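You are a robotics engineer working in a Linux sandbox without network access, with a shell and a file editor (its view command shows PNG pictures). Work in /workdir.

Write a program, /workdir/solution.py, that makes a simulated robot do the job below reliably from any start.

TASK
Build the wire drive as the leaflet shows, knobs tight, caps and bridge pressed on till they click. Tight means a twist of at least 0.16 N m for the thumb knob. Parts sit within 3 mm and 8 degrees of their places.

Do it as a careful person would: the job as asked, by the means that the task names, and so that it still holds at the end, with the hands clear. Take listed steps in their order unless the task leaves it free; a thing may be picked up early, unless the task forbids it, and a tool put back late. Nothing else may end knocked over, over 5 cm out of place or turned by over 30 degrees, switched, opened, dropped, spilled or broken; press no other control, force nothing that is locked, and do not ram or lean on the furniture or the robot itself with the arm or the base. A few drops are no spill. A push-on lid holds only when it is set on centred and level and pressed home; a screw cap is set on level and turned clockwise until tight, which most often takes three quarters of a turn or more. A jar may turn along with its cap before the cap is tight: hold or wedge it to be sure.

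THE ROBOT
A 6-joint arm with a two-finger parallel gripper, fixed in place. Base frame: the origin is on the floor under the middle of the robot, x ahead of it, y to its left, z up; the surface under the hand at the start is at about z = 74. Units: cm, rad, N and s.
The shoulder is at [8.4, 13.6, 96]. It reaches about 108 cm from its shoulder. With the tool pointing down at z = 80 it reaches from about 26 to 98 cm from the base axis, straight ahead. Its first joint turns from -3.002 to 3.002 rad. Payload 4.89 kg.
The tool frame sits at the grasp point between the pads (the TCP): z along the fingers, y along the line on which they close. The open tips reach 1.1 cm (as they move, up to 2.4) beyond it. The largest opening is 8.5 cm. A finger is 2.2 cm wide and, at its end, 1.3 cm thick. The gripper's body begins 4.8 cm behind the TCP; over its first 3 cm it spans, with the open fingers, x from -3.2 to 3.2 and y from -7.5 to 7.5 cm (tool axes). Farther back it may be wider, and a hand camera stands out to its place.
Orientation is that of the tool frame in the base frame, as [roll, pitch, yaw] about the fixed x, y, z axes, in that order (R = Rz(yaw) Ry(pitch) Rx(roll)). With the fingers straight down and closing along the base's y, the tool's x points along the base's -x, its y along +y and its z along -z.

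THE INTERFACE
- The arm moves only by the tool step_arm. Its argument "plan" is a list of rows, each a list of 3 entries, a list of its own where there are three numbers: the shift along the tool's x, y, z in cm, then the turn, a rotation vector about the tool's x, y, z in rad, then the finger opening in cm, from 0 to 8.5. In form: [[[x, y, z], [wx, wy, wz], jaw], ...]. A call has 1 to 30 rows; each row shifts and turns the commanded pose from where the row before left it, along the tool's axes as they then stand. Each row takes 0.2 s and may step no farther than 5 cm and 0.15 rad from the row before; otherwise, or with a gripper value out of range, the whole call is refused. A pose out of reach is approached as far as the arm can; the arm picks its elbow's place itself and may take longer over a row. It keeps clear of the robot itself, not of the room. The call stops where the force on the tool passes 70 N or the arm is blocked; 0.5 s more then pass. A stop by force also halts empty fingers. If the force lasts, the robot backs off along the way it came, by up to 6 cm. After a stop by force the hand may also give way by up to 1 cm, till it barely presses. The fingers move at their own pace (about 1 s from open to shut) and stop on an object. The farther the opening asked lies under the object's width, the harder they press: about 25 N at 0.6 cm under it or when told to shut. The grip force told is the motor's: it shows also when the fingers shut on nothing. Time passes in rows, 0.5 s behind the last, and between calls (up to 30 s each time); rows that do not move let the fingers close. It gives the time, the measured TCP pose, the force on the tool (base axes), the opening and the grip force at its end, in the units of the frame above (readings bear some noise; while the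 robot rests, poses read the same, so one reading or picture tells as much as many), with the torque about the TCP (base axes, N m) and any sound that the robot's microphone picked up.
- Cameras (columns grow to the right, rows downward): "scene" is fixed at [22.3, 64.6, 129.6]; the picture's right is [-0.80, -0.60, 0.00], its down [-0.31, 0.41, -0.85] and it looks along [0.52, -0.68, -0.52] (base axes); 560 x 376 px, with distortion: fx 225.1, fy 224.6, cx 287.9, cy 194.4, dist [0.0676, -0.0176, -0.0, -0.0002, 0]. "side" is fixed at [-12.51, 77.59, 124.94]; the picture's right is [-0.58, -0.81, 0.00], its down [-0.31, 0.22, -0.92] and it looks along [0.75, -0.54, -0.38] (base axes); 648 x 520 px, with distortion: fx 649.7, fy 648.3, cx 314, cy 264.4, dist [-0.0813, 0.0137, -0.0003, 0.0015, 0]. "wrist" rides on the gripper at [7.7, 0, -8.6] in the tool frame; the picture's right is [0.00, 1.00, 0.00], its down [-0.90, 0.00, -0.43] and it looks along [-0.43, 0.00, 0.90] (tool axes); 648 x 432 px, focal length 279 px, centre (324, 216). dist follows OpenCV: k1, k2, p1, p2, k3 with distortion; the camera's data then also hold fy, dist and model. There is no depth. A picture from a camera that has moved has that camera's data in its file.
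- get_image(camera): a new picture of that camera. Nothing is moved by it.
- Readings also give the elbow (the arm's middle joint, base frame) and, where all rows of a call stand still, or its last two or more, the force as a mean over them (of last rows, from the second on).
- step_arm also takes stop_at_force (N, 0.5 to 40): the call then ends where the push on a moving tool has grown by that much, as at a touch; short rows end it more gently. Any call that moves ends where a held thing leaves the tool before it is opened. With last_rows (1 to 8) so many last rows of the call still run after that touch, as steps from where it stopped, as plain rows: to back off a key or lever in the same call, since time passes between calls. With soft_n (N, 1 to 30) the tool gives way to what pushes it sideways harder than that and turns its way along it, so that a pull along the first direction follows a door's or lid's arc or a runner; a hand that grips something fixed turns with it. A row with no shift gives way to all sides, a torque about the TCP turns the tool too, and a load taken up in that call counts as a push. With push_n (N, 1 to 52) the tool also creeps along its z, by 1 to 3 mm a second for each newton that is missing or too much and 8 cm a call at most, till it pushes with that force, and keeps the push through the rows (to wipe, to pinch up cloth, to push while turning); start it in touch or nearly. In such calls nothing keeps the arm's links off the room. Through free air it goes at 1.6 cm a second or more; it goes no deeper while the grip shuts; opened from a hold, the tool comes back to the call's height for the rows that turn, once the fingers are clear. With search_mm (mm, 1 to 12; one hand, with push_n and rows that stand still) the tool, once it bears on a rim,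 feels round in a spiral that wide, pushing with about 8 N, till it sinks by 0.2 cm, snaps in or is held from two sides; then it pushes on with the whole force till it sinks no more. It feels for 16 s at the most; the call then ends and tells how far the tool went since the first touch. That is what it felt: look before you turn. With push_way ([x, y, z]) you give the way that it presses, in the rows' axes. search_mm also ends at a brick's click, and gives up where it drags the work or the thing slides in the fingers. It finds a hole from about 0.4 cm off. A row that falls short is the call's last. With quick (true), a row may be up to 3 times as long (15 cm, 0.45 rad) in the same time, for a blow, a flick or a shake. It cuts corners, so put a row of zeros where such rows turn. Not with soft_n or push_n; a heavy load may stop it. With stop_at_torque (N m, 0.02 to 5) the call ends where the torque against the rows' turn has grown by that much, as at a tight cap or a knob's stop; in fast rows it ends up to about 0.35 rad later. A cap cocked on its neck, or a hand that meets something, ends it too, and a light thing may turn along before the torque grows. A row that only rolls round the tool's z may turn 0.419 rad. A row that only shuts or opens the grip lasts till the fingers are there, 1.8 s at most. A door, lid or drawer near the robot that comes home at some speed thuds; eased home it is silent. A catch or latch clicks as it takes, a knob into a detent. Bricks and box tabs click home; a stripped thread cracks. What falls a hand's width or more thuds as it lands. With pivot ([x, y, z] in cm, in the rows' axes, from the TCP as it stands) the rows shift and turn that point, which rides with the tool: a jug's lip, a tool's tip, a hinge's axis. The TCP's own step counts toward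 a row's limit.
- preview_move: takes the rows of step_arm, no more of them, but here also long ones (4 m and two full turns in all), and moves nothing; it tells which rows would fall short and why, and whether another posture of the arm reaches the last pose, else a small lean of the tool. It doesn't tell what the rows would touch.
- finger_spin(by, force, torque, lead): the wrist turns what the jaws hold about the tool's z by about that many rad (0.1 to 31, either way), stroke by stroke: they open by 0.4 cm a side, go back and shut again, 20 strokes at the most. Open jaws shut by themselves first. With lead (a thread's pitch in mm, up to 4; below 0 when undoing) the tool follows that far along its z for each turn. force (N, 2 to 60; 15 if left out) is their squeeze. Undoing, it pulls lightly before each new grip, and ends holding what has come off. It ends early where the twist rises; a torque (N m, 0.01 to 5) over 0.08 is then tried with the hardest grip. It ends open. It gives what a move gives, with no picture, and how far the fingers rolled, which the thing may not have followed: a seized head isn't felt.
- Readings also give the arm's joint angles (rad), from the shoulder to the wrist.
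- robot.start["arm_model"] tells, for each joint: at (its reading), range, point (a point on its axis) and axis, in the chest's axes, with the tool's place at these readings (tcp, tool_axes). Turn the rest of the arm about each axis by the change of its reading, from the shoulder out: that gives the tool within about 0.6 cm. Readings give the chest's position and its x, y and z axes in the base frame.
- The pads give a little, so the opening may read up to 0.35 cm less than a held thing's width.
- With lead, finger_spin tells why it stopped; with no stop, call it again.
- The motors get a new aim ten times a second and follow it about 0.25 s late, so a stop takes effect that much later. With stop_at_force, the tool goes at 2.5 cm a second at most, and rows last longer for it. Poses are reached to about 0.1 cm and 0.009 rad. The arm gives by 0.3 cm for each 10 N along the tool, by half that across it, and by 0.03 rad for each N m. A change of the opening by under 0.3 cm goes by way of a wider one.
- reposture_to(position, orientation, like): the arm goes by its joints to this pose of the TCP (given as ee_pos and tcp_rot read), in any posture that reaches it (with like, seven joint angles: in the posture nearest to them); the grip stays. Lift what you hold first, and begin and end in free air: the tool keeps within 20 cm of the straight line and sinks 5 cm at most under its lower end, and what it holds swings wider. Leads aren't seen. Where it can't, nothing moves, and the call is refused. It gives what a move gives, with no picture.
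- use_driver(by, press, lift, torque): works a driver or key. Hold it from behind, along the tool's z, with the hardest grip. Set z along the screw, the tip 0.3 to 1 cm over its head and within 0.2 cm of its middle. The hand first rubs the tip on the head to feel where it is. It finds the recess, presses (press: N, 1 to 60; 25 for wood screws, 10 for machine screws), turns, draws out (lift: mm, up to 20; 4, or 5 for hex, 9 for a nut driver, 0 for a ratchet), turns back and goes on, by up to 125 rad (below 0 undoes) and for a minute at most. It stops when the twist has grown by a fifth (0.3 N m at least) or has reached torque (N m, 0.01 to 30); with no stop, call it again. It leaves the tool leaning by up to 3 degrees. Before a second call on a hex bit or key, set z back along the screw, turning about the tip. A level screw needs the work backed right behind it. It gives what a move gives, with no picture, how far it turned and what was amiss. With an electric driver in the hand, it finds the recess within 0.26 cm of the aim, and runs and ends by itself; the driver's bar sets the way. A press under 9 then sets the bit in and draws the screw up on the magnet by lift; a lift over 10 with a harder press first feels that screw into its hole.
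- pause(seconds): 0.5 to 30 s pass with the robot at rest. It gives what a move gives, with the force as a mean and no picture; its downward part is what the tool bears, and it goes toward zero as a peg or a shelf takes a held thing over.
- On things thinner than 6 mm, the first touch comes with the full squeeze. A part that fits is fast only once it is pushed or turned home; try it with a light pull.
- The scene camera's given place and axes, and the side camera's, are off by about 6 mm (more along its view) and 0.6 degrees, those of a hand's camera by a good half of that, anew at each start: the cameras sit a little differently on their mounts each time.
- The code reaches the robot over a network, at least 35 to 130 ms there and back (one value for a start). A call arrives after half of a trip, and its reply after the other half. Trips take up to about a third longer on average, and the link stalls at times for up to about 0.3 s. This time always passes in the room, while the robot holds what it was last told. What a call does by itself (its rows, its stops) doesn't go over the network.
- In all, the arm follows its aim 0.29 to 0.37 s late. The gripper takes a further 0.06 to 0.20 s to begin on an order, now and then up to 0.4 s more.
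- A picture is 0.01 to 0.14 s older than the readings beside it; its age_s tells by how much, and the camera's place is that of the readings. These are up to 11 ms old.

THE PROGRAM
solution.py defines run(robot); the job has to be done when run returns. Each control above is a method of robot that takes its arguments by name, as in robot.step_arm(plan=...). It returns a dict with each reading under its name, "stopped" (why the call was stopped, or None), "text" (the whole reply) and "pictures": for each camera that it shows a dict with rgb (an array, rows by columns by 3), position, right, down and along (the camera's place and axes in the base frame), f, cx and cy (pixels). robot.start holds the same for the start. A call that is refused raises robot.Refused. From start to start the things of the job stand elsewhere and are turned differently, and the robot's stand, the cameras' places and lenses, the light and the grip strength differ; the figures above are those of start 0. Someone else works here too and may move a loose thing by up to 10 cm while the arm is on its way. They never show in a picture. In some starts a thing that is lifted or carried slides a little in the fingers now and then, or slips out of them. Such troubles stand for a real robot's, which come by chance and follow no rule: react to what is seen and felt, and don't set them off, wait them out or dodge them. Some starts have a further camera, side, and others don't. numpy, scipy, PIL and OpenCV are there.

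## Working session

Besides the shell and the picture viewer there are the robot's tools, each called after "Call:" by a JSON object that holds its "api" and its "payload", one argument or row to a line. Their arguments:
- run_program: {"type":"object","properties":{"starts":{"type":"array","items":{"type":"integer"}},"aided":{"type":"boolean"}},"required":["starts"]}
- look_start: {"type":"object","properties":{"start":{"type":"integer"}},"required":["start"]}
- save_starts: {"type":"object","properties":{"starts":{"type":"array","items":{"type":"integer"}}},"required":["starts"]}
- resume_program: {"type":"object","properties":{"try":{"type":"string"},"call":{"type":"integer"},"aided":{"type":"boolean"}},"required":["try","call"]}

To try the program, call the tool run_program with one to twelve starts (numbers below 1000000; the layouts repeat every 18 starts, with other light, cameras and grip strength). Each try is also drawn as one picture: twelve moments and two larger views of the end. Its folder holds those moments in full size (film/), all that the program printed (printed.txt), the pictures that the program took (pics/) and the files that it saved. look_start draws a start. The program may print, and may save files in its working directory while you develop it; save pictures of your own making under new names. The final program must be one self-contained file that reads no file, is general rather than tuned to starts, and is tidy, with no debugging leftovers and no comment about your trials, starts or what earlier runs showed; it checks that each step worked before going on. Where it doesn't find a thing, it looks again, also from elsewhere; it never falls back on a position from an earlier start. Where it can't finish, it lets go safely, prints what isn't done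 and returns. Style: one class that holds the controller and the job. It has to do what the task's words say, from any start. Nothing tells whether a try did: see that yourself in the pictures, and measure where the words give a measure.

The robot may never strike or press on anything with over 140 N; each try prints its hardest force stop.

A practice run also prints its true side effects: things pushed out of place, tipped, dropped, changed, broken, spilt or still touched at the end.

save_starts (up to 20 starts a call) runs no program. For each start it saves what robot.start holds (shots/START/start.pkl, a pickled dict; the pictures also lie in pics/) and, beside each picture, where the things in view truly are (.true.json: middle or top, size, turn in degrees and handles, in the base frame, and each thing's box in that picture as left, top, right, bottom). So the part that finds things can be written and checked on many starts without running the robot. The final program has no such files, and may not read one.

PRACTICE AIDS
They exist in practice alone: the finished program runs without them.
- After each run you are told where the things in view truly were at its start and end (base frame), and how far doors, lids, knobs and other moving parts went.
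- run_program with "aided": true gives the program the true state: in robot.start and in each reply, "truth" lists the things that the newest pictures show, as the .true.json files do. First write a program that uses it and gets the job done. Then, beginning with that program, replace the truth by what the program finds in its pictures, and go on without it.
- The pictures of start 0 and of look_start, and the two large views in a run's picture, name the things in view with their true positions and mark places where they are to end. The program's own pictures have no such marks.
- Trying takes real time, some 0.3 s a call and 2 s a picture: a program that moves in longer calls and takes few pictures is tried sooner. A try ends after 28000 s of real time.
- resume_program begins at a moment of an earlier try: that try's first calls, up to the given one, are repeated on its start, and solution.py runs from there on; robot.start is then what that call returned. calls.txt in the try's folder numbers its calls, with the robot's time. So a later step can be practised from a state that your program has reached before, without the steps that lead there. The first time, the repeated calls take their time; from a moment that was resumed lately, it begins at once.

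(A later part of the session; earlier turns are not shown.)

```bash
cd /workdir && sed -n 1490,1833p solution.py
```

```text
                plans.append(Record(**{**vars(grip), "opening": room.opening, "mark": grip.mark + room.mark - effort}))
        return max(plans, key=lambda plan: plan.mark, default=None)

    def choose(self, seat):
        """A loose part for a seat and a plan for taking it. One that lies on top of something comes first."""
        parts = [part for part in self.loose if part.kind is seat.kind and middle_of(part)[2] > self.bench + 1.6] \
            or self.likeliest(seat.kind)
        parts.sort(key=lambda part: np.linalg.norm(middle_of(part) - self.aim[:3, 3]))
        for planner in (lambda part: self.plan_mounting_grip(part, seat),
                        lambda part: self.plan_shifting_grip(part, self.shifting_grips(part))):
            for part in parts:
                plan = planner(part)
                if plan:
                    return part, plan
        self.forget(parts[0])
        if parts[0].examined:
            self.nudge(parts[0])
        self.lose(seat.kind, middle_of(parts[0]), "lay where the fingers could not take it")

    def nudge(self, part):
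        """Drags a hemmed-in part toward free space, under the tips of the shut fingers."""
        points, own = self.obstacles(), apply(part.frame, part.kind.points)
        tree, chance, drags = KDTree(points), np.random.default_rng(), []
        tops, body = own[own[:, 2] > own[:, 2].max() - 0.1], own[own[:, 2] > own[:, 2].min() + 0.3][::4]
        for top, way in zip(chance.choice(tops, 400), chance.choice(ring(3, 0), 400)):
            hand = hand_pose(top + (0, 0, finger_reach(0) - 0.1), chance.uniform(-PI, PI))
            steps = np.outer(np.linspace(0, 1, 7), way)
            if self.reachable(raised(hand, STAND_OFF)) and self.reachable(shifted(hand, way)) \
                    and all(self.clearance(shifted(hand, step), 0, points) > 0.1 for step in steps[::2]):
                drags.append((sum((tree.query(body + step)[0] < 0.25).sum() for step in steps), hand, way))
        if drags:
            _, hand, way = min(drags, key=lambda drag: drag[0])
            self.travel(raised(hand, 1.5), jaw=0)
            self.move(raised(hand, -0.5), stride=0.15, stop_at_force=3)
            self.move(shifted(self.aim, way - (0, 0, 0.15)), stride=0.3, stop_at_force=10)
            self.move(raised(self.aim, 3), stride=1)

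    def fetch(self, seat):
        """Looks closely at a part for a seat and takes it, first shifting or righting it if need be."""
        kind, seen_from = seat.kind, np.eye(4)
        for _ in range(16):
            if self.missing(kind):
                self.search(kind)
            part, plan = self.choose(seat)
            stand = backed(part.frame @ plan.turn @ plan.grip, STAND_OFF)
            off, seen_from = inverse(stand) @ seen_from, np.eye(4)
            if kind in self.upset and not part.examined:
                self.lost_at = middle_of(part)
                self.examine(part)
            elif np.linalg.norm(off[:3, 3]) > 1.2 or np.linalg.norm(rotvec(off)) > 0.3 or part.distance > CLOSE + 5:
                self.travel(stand, jaw=plan.opening)
                self.look_over(part)
                seen_from = self.hand
            else:
                self.grasp(part, plan)
                if plan.rest is None:
                    return
                self.used_grips.append(plan.grip)
                self.set_down(seat, plan.rest, plan.slanted)
        raise Trouble(f"no good hold was found on the {kind.name}")

    def look_over(self, part):
        """Measures a part from close by and notes what has changed round it."""
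        view, self.lost_at = self.picture(), middle_of(part)
        if part.examined or part.distance < CLOSE:
            self.remeasure(part, [view])
        self.study([view])
        if part in self.loose and part.distance > CLOSE:
            self.remeasure(part, [view])

    def grasp(self, part, plan):
        """Closes on a part, checks its width, notes how it looks in the fingers and lifts it."""
        part.frame = part.frame @ plan.turn
        hand = part.frame @ plan.grip
        self.move(backed(hand, STAND_OFF - 1), jaw=plan.opening)
        self.move(hand, stride=0.5, stop_at_force=6)
        self.forget(part)
        if (inverse(hand) @ self.hand)[2, 3] < -0.35:
            self.lose(part.kind, middle_of(part), "was not where the fingers came down")
        self.servo(hand, 0.12, 2)
        self.move(jaw=plan.width - 1.0, rest=1)
        if abs(self.opening - plan.width) > 0.3 or self.reply["grip_force"] < 10:
            self.move(jaw=plan.opening, rest=1)
            self.lose(part.kind, middle_of(part), "was not between the fingers")
        off = inverse(self.hand) @ hand
        within = pose((off[0, 3], 0, off[2, 3]), rotvec(off) * (0, 1, 0) if plan.flat else rotvec(off))
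        self.held = Record(kind=part.kind, frame=within @ inverse(plan.grip), width=self.opening, flat=plan.flat,
                           origin=part)
        view = self.picture()
        self.held.shape = traced(view, part.kind, view.hand @ self.held.frame)
        self.move(raised(self.aim, 1.5), stride=1)

    def release(self, margin=0.6):
        """Opens a little and draws back along the fingers."""
        width, self.held = self.opening, None
        self.move(jaw=width + margin, rest=1)
        self.move(backed(self.aim, 3), stride=1)

    def free_spots(self, kind, points):
        """Spots of the bench between the things on it and well within reach, the clearest and nearest first."""
        spots = block(np.arange(36, 100, 2.0), np.arange(-50, 80, 2.0), (self.bench,))
        spots = spots[(spots[:, :2] @ self.ground[:, :2].T + self.ground[:, 2]).max(1) < -2]
        reach = np.linalg.norm((spots - self.arm.base)[:, :2], axis=1)
        spots = spots[(reach > 48) & (reach < 88 - kind.radius)]
        room = KDTree(points[:, :2]).query(spots[:, :2])[0]
        cost = np.linalg.norm(spots - self.hand[:3, 3], axis=1) - 12 * np.minimum(room, max(kind.radius + 2, 7))
        return spots[np.argsort(cost)][:150]

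    def free_place(self, seat, rest, slanted):
        """The held part where it can next be taken well, or else where it came from, and the hand's pose there.

        Each new try at a step puts it down turned further, so that it shows other sides.
        """
        kind, points, upright = self.held.kind, self.obstacles(), rest[2, 2] > 0.99
        grips = [] if upright else self.shifting_grips(Record(kind=kind, frame=raised(rest, self.bench)))
        righting = [grip for grip in grips if grip.rest[2, 2] > rest[2, 2] + 0.2][:12]
        yaw = yaw_of(self.hand @ self.held.frame @ inverse(slanted)) + (seat.tries - 1) * PI / 2
        for spot, turn in product(self.free_spots(kind, points), (0, 0.8, -0.8, 1.6, -1.6, 2.4, -2.4, PI)):
            part = Record(kind=kind, frame=pose(spot, yaw + turn) @ rest, mark=2, distance=np.inf, examined=False)
            hand = pose(spot, yaw + turn) @ slanted @ inverse(self.held.frame)
            if self.reachable(hand, 3) and self.reachable(backed(hand, STAND_OFF), 3) \
                    and self.reachable(self.over(hand)) and self.clearance(hand, self.opening + 1, points) > 1:
                plan = self.plan_mounting_grip(part, seat) or self.plan_shifting_grip(part, righting)
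                if plan and plan.mark > 1.5 or not (upright or righting):
                    return part, hand
        return self.held.origin, self.held.origin.frame @ inverse(self.held.frame)

    def set_down(self, seat, rest, slanted):
        """Puts the held part on the bench, to be taken anew."""
        part, hand = self.free_place(seat, rest, slanted)
        least = max(-0.8, self.bench + 0.15 - lowest(hand, self.opening + 1))
        self.travel(raised(hand, max(least, 0) + 1.5))
        self.move(raised(hand, least), stride=0.2, stop_at_force=3)
        self.loose.append(part)
        self.release(1.0)

    # ------------------------------------------------------------ mounting

    def check_hold(self):
        """Measures how far the part has slid down in the fingers; False if it no longer sits as it was taken."""
        held, view = self.held, self.picture()
        about, supposed = backed(view.hand, 0.6 - finger_reach(self.opening)), view.hand @ held.frame
        yaw = 0 if held.flat or held.kind.symmetry == ROUND else 0.02
        tilt = 0.06 if held.kind.radius > 3 else 0
        slid = sweep([view], held.shape, raised(supposed, -0.4), (0, 0, 0.6, 0, tilt, 0), about=about, count=17)
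        fits = [refine([view], held.shape, supposed, (0.005, 0.01, 0.01, 0, 0, yaw), about=about),
                refine([view], held.shape, slid, (0.005, 0.01, 0.3, 0, tilt / 6, yaw), about=about)]
        marks = [agreement([view], held.shape, fit) for fit in fits]
        held.frame = inverse(view.hand) @ fits[int(marks[1] > marks[0] + 0.17)]
        return max(marks) > 0.45

    def check_arm_hold(self):
        """The same for a red arm, which can also turn about the pin by which it is held."""
        held, view, others = self.held, self.picture(), self.fixtures()
        about, supposed = backed(view.hand, 0.6 - finger_reach(self.opening)), view.hand @ held.frame
        frame = sweep([view], held.kind, raised(supposed, -0.4), (0, 0, 0.6, 0, 0.06, 0.15), others, about, 17)
        frame = refine([view], held.kind, frame, (0.05, 0.01, 0.3, 0, 0.02, 0.05), others, about, supposed)
        held.frame = inverse(view.hand) @ frame
        return agreement([view], held.kind, frame, others) > 0.72 * self.clarity

    def height(self, seat):
        """How high the held part stands over its seat."""
        return (inverse(seat.frame) @ self.hand @ self.held.frame)[2, 3]

    def is_down(self, seat):
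        return self.clicked and seat.kind in SNAPPING or self.height(seat) < seat.depth + 0.17

    def descend(self, seat, force):
        """Lowers the held part till it bears. A pressure roll is let go short of its seat and slides down its pin."""
        stop = seat.depth if seat.kind is PRESSURE_ROLL else seat.depth - 0.4
        self.move(raised(self.aim, stop - self.height(seat)), stride=0.13, stop_at_force=force)

    def ease_down(self, seat):
        """Shifts the hand so that the held part no longer binds sideways, and lowers it further."""
        force = np.array(self.send(self.still(2))["ft_force"])
        self.move(shifted(self.aim, np.clip(force, -8, 8) * (0.02, 0.02, 0)))
        self.descend(seat, 9)

    def twist(self, seat, way):
        """Turns the held part about its own z under a light push, till it sinks or its far end has gone a way.

        The pivot is put beyond the part's axis to make up for the give of the arm.
        """
        top, turn = self.height(seat), self.held.frame[:3, 2] * np.sign(way) * 0.033 / seat.kind.radius
        for _ in range(round(abs(way) / 0.1)):
            self.read(self.robot.step_arm(plan=[[[0, 0, 0], turn.tolist(), self.jaw]] * 3, push_n=3.5,
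                                          pivot=(self.held.frame[:3, 3] * (1.9, 1.9, 1)).tolist()))
            self.aim = self.hand.copy()
            if self.height(seat) < top - 0.16:
                return True
        return False

    def lower(self, seat):
        """Lowers the held part onto its seat, feeling for the way where it meets a rim; True once it is down."""
        self.servo(raised(seat.frame @ inverse(self.held.frame), seat.entry + 0.25), 0.05)
        self.descend(seat, 8)
        if not self.is_down(seat) and self.height(seat) > seat.entry - 0.25:
            self.send(self.still(3), push_n=8, search_mm=3)
        if not self.is_down(seat) and self.height(seat) < seat.entry + 0.2:
            self.ease_down(seat)
            if seat.kind.symmetry < ROUND and seat.kind not in SNAPPING:
                for way in (0.4, -0.8, 0.8):
                    if not self.is_down(seat) and self.twist(seat, way):
                        self.ease_down(seat)
        return self.is_down(seat) or seat.kind in SNAPPING and self.height(seat) < seat.entry - 0.25

    def lower_arm(self, seat):
        """Lowers a red arm onto its pivot and between its stops; True once it is down.

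        Feeling for the way could swing it against a guide. So it is lifted off a stop that it meets, and a picture
        tells how far the hand has to swing it about the pivot.
        """
        self.servo(raised(seat.frame @ inverse(self.held.frame), seat.entry + 0.25), 0.05)
        self.descend(seat, 8)
        if self.height(seat) > seat.entry - 0.6:
            self.send(self.still(2), push_n=7)
            self.ease_down(seat)
        for aside in (0, 0, 0.12, -0.12, 0.2, -0.2):
            if self.is_down(seat) or self.height(seat) > seat.entry - 0.6:
                break
            self.move(raised(self.aim, 1.0), raised(self.aim, 0.5), stride=0.3, rest=1)
            if not self.check_arm_hold():
                break
            off = apply(inverse(seat.frame) @ self.hand @ self.held.frame, seat.kind.middle * (1.7, 0, 0))[1]
            swung = shifted(self.aim, 0.65 * (aside - off) * seat.frame[:3, 1])
            self.move(raised(swung, -0.2), raised(swung, -0.4 - self.height(seat)), stride=0.13, stop_at_force=8)
        return self.is_down(seat)

    def insert(self, seat):
        """Carries the held part to its seat, checks how it sits in the fingers and lowers it."""
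        check, lower = (self.check_arm_hold, self.lower_arm) if seat.kind in RED_ARMS else (self.check_hold, self.lower)
        self.clicked = False
        self.travel(raised(seat.frame @ inverse(self.held.frame), seat.entry + 1.5))
        for _ in range(3):
            if not check():
                break
            if lower(seat):
                return
            self.move(raised(self.aim, seat.entry + 1 - self.height(seat)), stride=0.6, rest=1)
        raise Trouble(f"the {seat.kind.name} did not go onto its seat")

    def press_home(self, seat):
        for force in (10, 14, 18):
            if self.clicked:
                return
            self.send(self.still(5), push_n=force)
        if not self.clicked:
            raise Trouble(f"the {seat.kind.name} did not click")

    def screw_tight(self, seat):
        """Turns the knob till it is tight, and tells by how many radians the fingers rolled."""
        place, self.held, rolled = apply(seat.frame, (0, 0, inverse(self.held.frame)[2, 3] + 0.4)), None, 0
        for _ in range(5):
            self.read(self.robot.finger_spin(by=20, force=15, torque=KNOB_TWIST, lead=1))
            self.aim, self.jaw = self.hand.copy(), seat.width + 1.2
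            rolled += self.reply["fingers rolled"]
            if "twist" in (self.reply["stopped"] or ""):
                return rolled
            if self.opening < seat.width - 0.6:
                self.lose(KNOB, place, "left its stud")
            self.servo(hand_pose(place, yaw_and_lean(self.hand)[0]), 0.08)
        raise Trouble("the thumb knob did not come tight")

    def inspect(self, seat, views):
        """Checks in pictures, and in doubt from close by, that a part is on its seat. Else it is to be taken again."""
        kind, others = seat.kind, self.things()
        lean = 0.12 if kind.radius > 4.5 else 0
        frame = sweep(views, kind, raised(seat.frame, 0.4), (0, 0, 0.7, 0, lean, lean), others, seat.frame, 13)
        frame = refine(views, kind, frame, (0.03, 0.03, 0.3, 0.02, max(lean, 0.02), lean), others, seat.frame)
        if is_home(seat, frame) and agreement(views, kind, frame, others) > 0.74 * self.clarity:
            return
        part = self.pin_down(kind, [seat.frame, frame])
        if part is None:
            self.lose(kind, seat.frame[:3, 3], "is not on its seat")
        if not is_home(seat, part.frame):
            self.loose.append(part)
            raise Trouble(f"the {kind.name} is not down on its seat")

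    def confirm(self, seat, views):
        """Inspects a mounted part, and opens its step again if it is not on its seat."""
        self.mounted.remove(seat)
        if self.attempt(self.inspect, seat, views):
            self.mounted.append(seat)
        return seat in self.mounted

    def confirm_guides(self, views):
        """The guides only stand in shallow pockets, and later steps can knock them out."""
        return all([self.confirm(seat, views) for seat in self.mounted[:] if seat.kind in GUIDES])

    def mount_part(self, seat):
        """One step of the leaflet. A click or a long run of the thread proves it; else the camera has to."""
        self.fetch(seat)
        self.insert(seat)
        if seat.kind is KNOB:
            proven = self.screw_tight(seat) > KNOB_RUN
            self.move(backed(self.aim, 3), stride=1)
        else:
            if seat.kind in SNAPPING:
                self.press_home(seat)
            proven = seat.kind in SNAPPING
            self.release()
        self.move(backed(self.aim, 2.5), rest=1)
        self.mounted.append(seat)
        self.used_grips = []
        views = self.look_at_work()
        seated = proven or self.confirm(seat, views)
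        if self.confirm_guides(views) and seated:
            self.work_views = views

    def recover(self, seat):
        """Comes clear of the work and puts down what the hand still holds."""
        if self.held:
            self.move(raised(self.aim, 4), stride=1)
            level = self.hand @ self.held.frame
            rest = self.held.kind.rests[0] if level[2, 2] > 0.95 else lying(self.held.kind, level)
            self.set_down(seat, rest, rest)
            self.confirm_guides(self.look_at_work())
        else:
            self.move(backed(self.aim, 4), stride=1)

    def attempt(self, step, *arguments):
        """Runs a step and tells whether it worked."""
        try:
            step(*arguments)
        except (Trouble, self.robot.Refused, ValueError, IndexError) as trouble:
            print(trouble)
            return False
        return True

    def build(self):
        """Works through the leaflet, repeats a step that fails, lifts the hand clear and tells what is not done."""
        surveyed = any(self.attempt(self.survey) for _ in range(2))
        while surveyed and self.open_seats() and self.open_seats()[0].tries < 8:
            seat = self.open_seats()[0]
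            seat.tries += 1
            if not self.attempt(self.mount_part, seat):
                self.attempt(self.recover, seat)
        self.attempt(self.move, raised(self.over(self.aim), 6))
        left = [seat.kind.name for seat in self.open_seats()]
        print("Not mounted: " + ", ".join(left) if left else "The wire drive is built.")


def run(robot):
    WireDriveBuilder(robot).build()
```

```bash
cd /workdir && ls runs/038_start217/pics | sed -n '1,12p;360,372p' && awk '$2>950 && $2<1520 && $4!="step_arm"' runs/038_start217/calls.txt | tr '\n' ';'; ls runs/038_start217/film
```

```text
000_scene.json
000_scene.png
000_side.json
000_side.png
000_wrist.json
000_wrist.png
004_wrist.json
004_wrist.png
006_wrist.json
006_wrist.png
009_wrist.json
009_wrist.png
725_wrist.png
730_wrist.json
730_wrist.png
733_wrist.json
733_wrist.png
741_wrist.json
741_wrist.png
743_wrist.json
743_wrist.png
745_wrist.json
745_wrist.png
747_wrist.json
747_wrist.png
331 952.9 s get_image;333 956.7 s get_image;335 960.5 s get_image;337 964.3 s get_image;339 971.5 s get_image;343 977.1 s get_image;346 982.8 s get_image;352 994.0 s get_image;358 1005.8 s get_image;360 1009.6 s get_image;362 1013.4 s get_image;364 1017.2 s get_image;366 1021.9 s get_image;370 1027.0 s get_image;373 1034.1 s get_image;385 1053.1 s get_image;387 1056.9 s get_image;389 1060.7 s get_image;391 1064.5 s get_image;393 1069.7 s get_image;398 1076.7 s get_image;401 1081.4 s get_image;410 1099.5 s get_image;412 1103.4 s get_image;414 1107.2 s get_image;416 1110.9 s get_image;418 1117.6 s get_image;423 1125.1 s get_image;426 1132.6 s get_image;436 1149.9 s get_image;438 1153.7 s get_image;440 1157.5 s get_image;442 1161.3 s get_image;444 1171.1 s get_image;448 1180.8 s get_image;451 1185.4 s get_image;462 1201.9 s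 get_image;464 1205.7 s get_image;466 1209.5 s get_image;468 1213.3 s get_image;470 1218.2 s get_image;475 1225.1 s get_image;478 1230.2 s get_image;485 1247.0 s get_image;487 1250.9 s get_image;489 1254.7 s get_image;491 1258.5 s get_image;493 1264.6 s get_image;497 1271.8 s get_image;500 1276.5 s get_image;508 1302.1 s get_image;518 1329.4 s get_image;537 1380.0 s get_image;539 1383.8 s get_image;541 1387.5 s get_image;543 1391.3 s get_image;545 1397.7 s get_image;550 1406.8 s get_image;553 1411.7 s get_image;562 1438.2 s get_image;574 1467.4 s get_image;585 1505.4 s get_image;587 1509.2 s get_image;589 1513.0 s get_image;591 1516.8 s get_image;00_0s.png
01_51s.png
02_125s.png
03_182s.png
04_258s.png
05_363s.png
06_496s.png
07_763s.png
08_1078s.png
09_1331s.png
10_1573s.png
11_1760s.png
```

```bash
cd /workdir && cat > dev/sheet217.py <<'E'
import glob, cv2, numpy as np, sys
d='runs/038_start217'
calls=[l.split() for l in open(d+'/calls.txt')]
gi=[(int(c[0]),float(c[1])) for c in calls if c[3]=='get_image']
pics=sorted(glob.glob(d+'/pics/*_wrist.png'))[1:]
print(len(gi),len(pics))
want=[int(a) for a in sys.argv[2:]]
ims=[]
for (n,t),p in zip(gi,pics):
    if n in want:
        im=cv2.imread(p)[120:400,184:464]
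        im=cv2.resize(im,(420,420),interpolation=cv2.INTER_CUBIC)
        cv2.putText(im,f'{n} {t:.0f}s',(5,20),0,0.7,(0,255,0),2)
        ims.append(im)
while len(ims)%4: ims.append(np.zeros_like(ims[0]))
cv2.imwrite(sys.argv[1],np.vstack([np.hstack(ims[i:i+4]) for i in range(0,len(ims),4)]))
E
python3 dev/sheet217.py /tmp/s217.png 393 398 401 418 423 426 444 448 451 470 475 478 493 497 500 508
```

```text
183 183
```

View /tmp/s217.png

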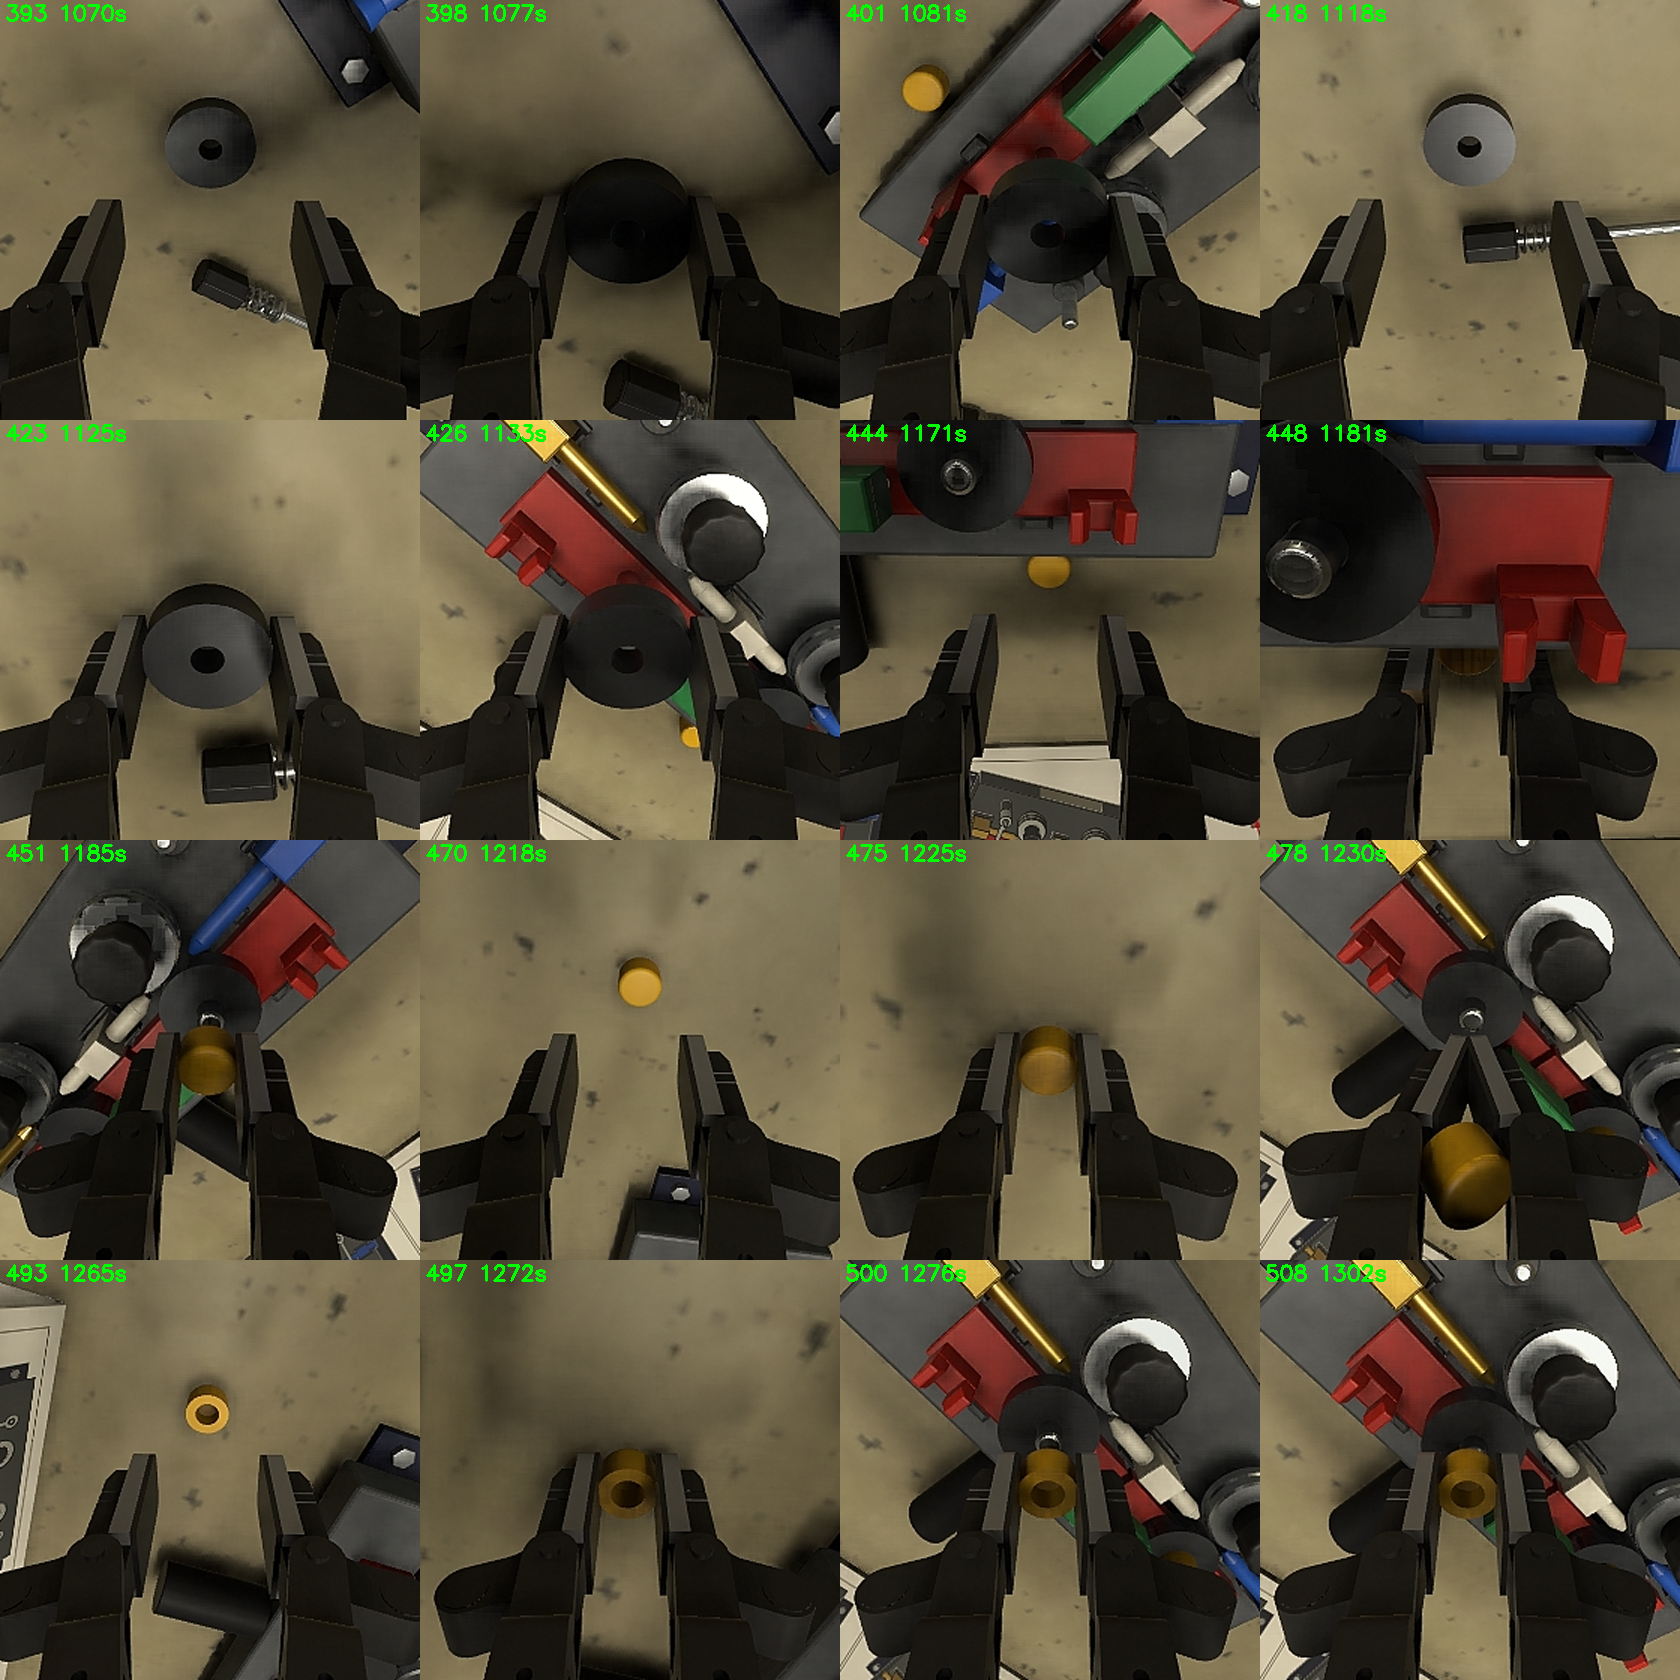

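```bash
cd /workdir && awk '$1>=470 && $1<=660' runs/038_start217/calls.txt | tr '\n' ';' ; python3 dev/sheet217.py /tmp/s217b.png 518 545 550 553 562 574 $(awk '$1>591 && $1<650 && $4=="get_image"{print $1}' runs/038_start217/calls.txt | head -14)
```

```text
470 1218.2 s get_image;471 1219.8 s step_arm;472 1222.7 s step_arm;473 1223.6 s step_arm;474 1225.1 s step_arm;475 1225.1 s get_image;476 1226.2 s step_arm;477 1230.2 s step_arm;478 1230.2 s get_image;479 1232.0 s step_arm;480 1236.1 s step_arm;481 1238.4 s step_arm;482 1239.7 s step_arm;483 1241.0 s step_arm;484 1247.0 s step_arm;485 1247.0 s get_image;486 1250.8 s step_arm;487 1250.9 s get_image;488 1254.6 s step_arm;489 1254.7 s get_image;490 1258.4 s step_arm;491 1258.5 s get_image;492 1264.5 s step_arm;493 1264.6 s get_image;494 1267.4 s step_arm;495 1270.4 s step_arm;496 1271.7 s step_arm;497 1271.8 s get_image;498 1272.9 s step_arm;499 1276.4 s step_arm;500 1276.5 s get_image;501 1277.7 s step_arm;502 1279.8 s step_arm;503 1297.1 s step_arm;504 1298.2 s step_arm;505 1299.1 s step_arm;506 1300.7 s step_arm;507 1302.0 s step_arm;508 1302.1 s get_image;509 1303.1 s step_arm;510 1304.0 s step_arm;511 1304.9 s step_arm;512 1307.1 s step_arm;513 1324.4 s step_arm;514 1325.5 s step_arm;515 1326.4 s step_arm;516 1328.0 s step_arm;517 1329.3 s step_arm;518 1329.4 s get_image;519 1330.4 s step_arm;520 1331.3 s step_arm;521 1332.2 s step_arm;522 1333.1 s step_arm;523 1334.0 s step_arm;524 1336.1 s step_arm;525 1353.4 s step_arm;526 1354.5 s step_arm;527 1355.4 s step_arm;528 1357.0 s step_arm;529 1358.3 s step_arm;530 1360.0 s step_arm;531 1365.9 s step_arm;532 1368.5 s step_arm;533 1369.6 s step_arm;534 1370.9 s step_arm;535 1377.6 s step_arm;536 1379.9 s step_arm;537 1380.0 s get_image;538 1383.7 s step_arm;539 1383.8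 s get_image;540 1387.5 s step_arm;541 1387.5 s get_image;542 1391.3 s step_arm;543 1391.3 s get_image;544 1397.6 s step_arm;545 1397.7 s get_image;546 1401.6 s step_arm;547 1404.5 s step_arm;548 1405.4 s step_arm;549 1406.7 s step_arm;550 1406.8 s get_image;551 1407.9 s step_arm;552 1411.6 s step_arm;553 1411.7 s get_image;554 1412.9 s step_arm;555 1413.8 s step_arm;556 1415.9 s step_arm;557 1433.2 s step_arm;558 1434.3 s step_arm;559 1435.2 s step_arm;560 1436.9 s step_arm;561 1438.2 s step_arm;562 1438.2 s get_image;563 1439.2 s step_arm;564 1440.1 s step_arm;565 1441.0 s step_arm;566 1441.9 s step_arm;567 1442.8 s step_arm;568 1445.1 s step_arm;569 1462.4 s step_arm;570 1463.5 s step_arm;571 1464.4 s step_arm;572 1466.0 s step_arm;573 1467.3 s step_arm;574 1467.4 s get_image;575 1468.4 s step_arm;576 1470.6 s step_arm;577 1487.9 s step_arm;578 1489.1 s step_arm;579 1490.0 s step_arm;580 1491.5 s step_arm;581 1492.8 s step_arm;582 1494.5 s step_arm;583 1502.4 s step_arm;584 1505.3 s step_arm;585 1505.4 s get_image;586 1509.2 s step_arm;587 1509.2 s get_image;588 1513.0 s step_arm;589 1513.0 s get_image;590 1516.8 s step_arm;591 1516.8 s get_image;592 1536.3 s step_arm;593 1538.4 s step_arm;594 1538.5 s get_image;595 1543.0 s step_arm;596 1543.1 s get_image;597 1547.7 s step_arm;598 1547.7 s get_image;599 1552.1 s step_arm;600 1552.1 s get_image;601 1573.0 s step_arm;602 1573.1 s get_image;603 1578.3 s step_arm;604 1581.2 s step_arm;605 1582.1 s step_arm;606 1583.6 s step_arm;607 1583.7 s get_image;608 1584.8 s step_arm;609 1590.7 s step_arm;610 1592.9 s step_arm;611 1594.2 s step_arm;612 1595.5 s step_arm;613 1603.4 s step_arm;614 1604.5 s step_arm;615 1604.6 s get_image;616 1608.9 s step_arm;617 1609.0 s get_image;618 1613.5 s step_arm;619 1613.6 s get_image;620 1618.2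 s step_arm;621 1618.2 s get_image;622 1626.7 s step_arm;623 1626.8 s get_image;624 1628.9 s step_arm;625 1631.6 s step_arm;626 1632.5 s step_arm;627 1633.8 s step_arm;628 1633.8 s get_image;629 1634.9 s step_arm;630 1638.2 s step_arm;631 1638.3 s get_image;632 1639.5 s step_arm;633 1640.4 s step_arm;634 1641.3 s step_arm;635 1644.4 s step_arm;636 1645.5 s step_arm;637 1646.8 s step_arm;638 1647.9 s step_arm;639 1654.0 s step_arm;640 1654.1 s get_image;641 1657.8 s step_arm;642 1657.9 s get_image;643 1661.6 s step_arm;644 1661.7 s get_image;645 1665.4 s step_arm;646 1665.5 s get_image;647 1671.3 s step_arm;648 1671.4 s get_image;649 1673.7 s step_arm;650 1676.6 s step_arm;651 1678.1 s step_arm;652 1678.2 s get_image;653 1679.3 s step_arm;654 1683.0 s step_arm;655 1683.0 s get_image;656 1684.3 s step_arm;657 1685.2 s step_arm;658 1689.9 s step_arm;659 1691.0 s step_arm;660 1692.5 s step_arm;183 183
```

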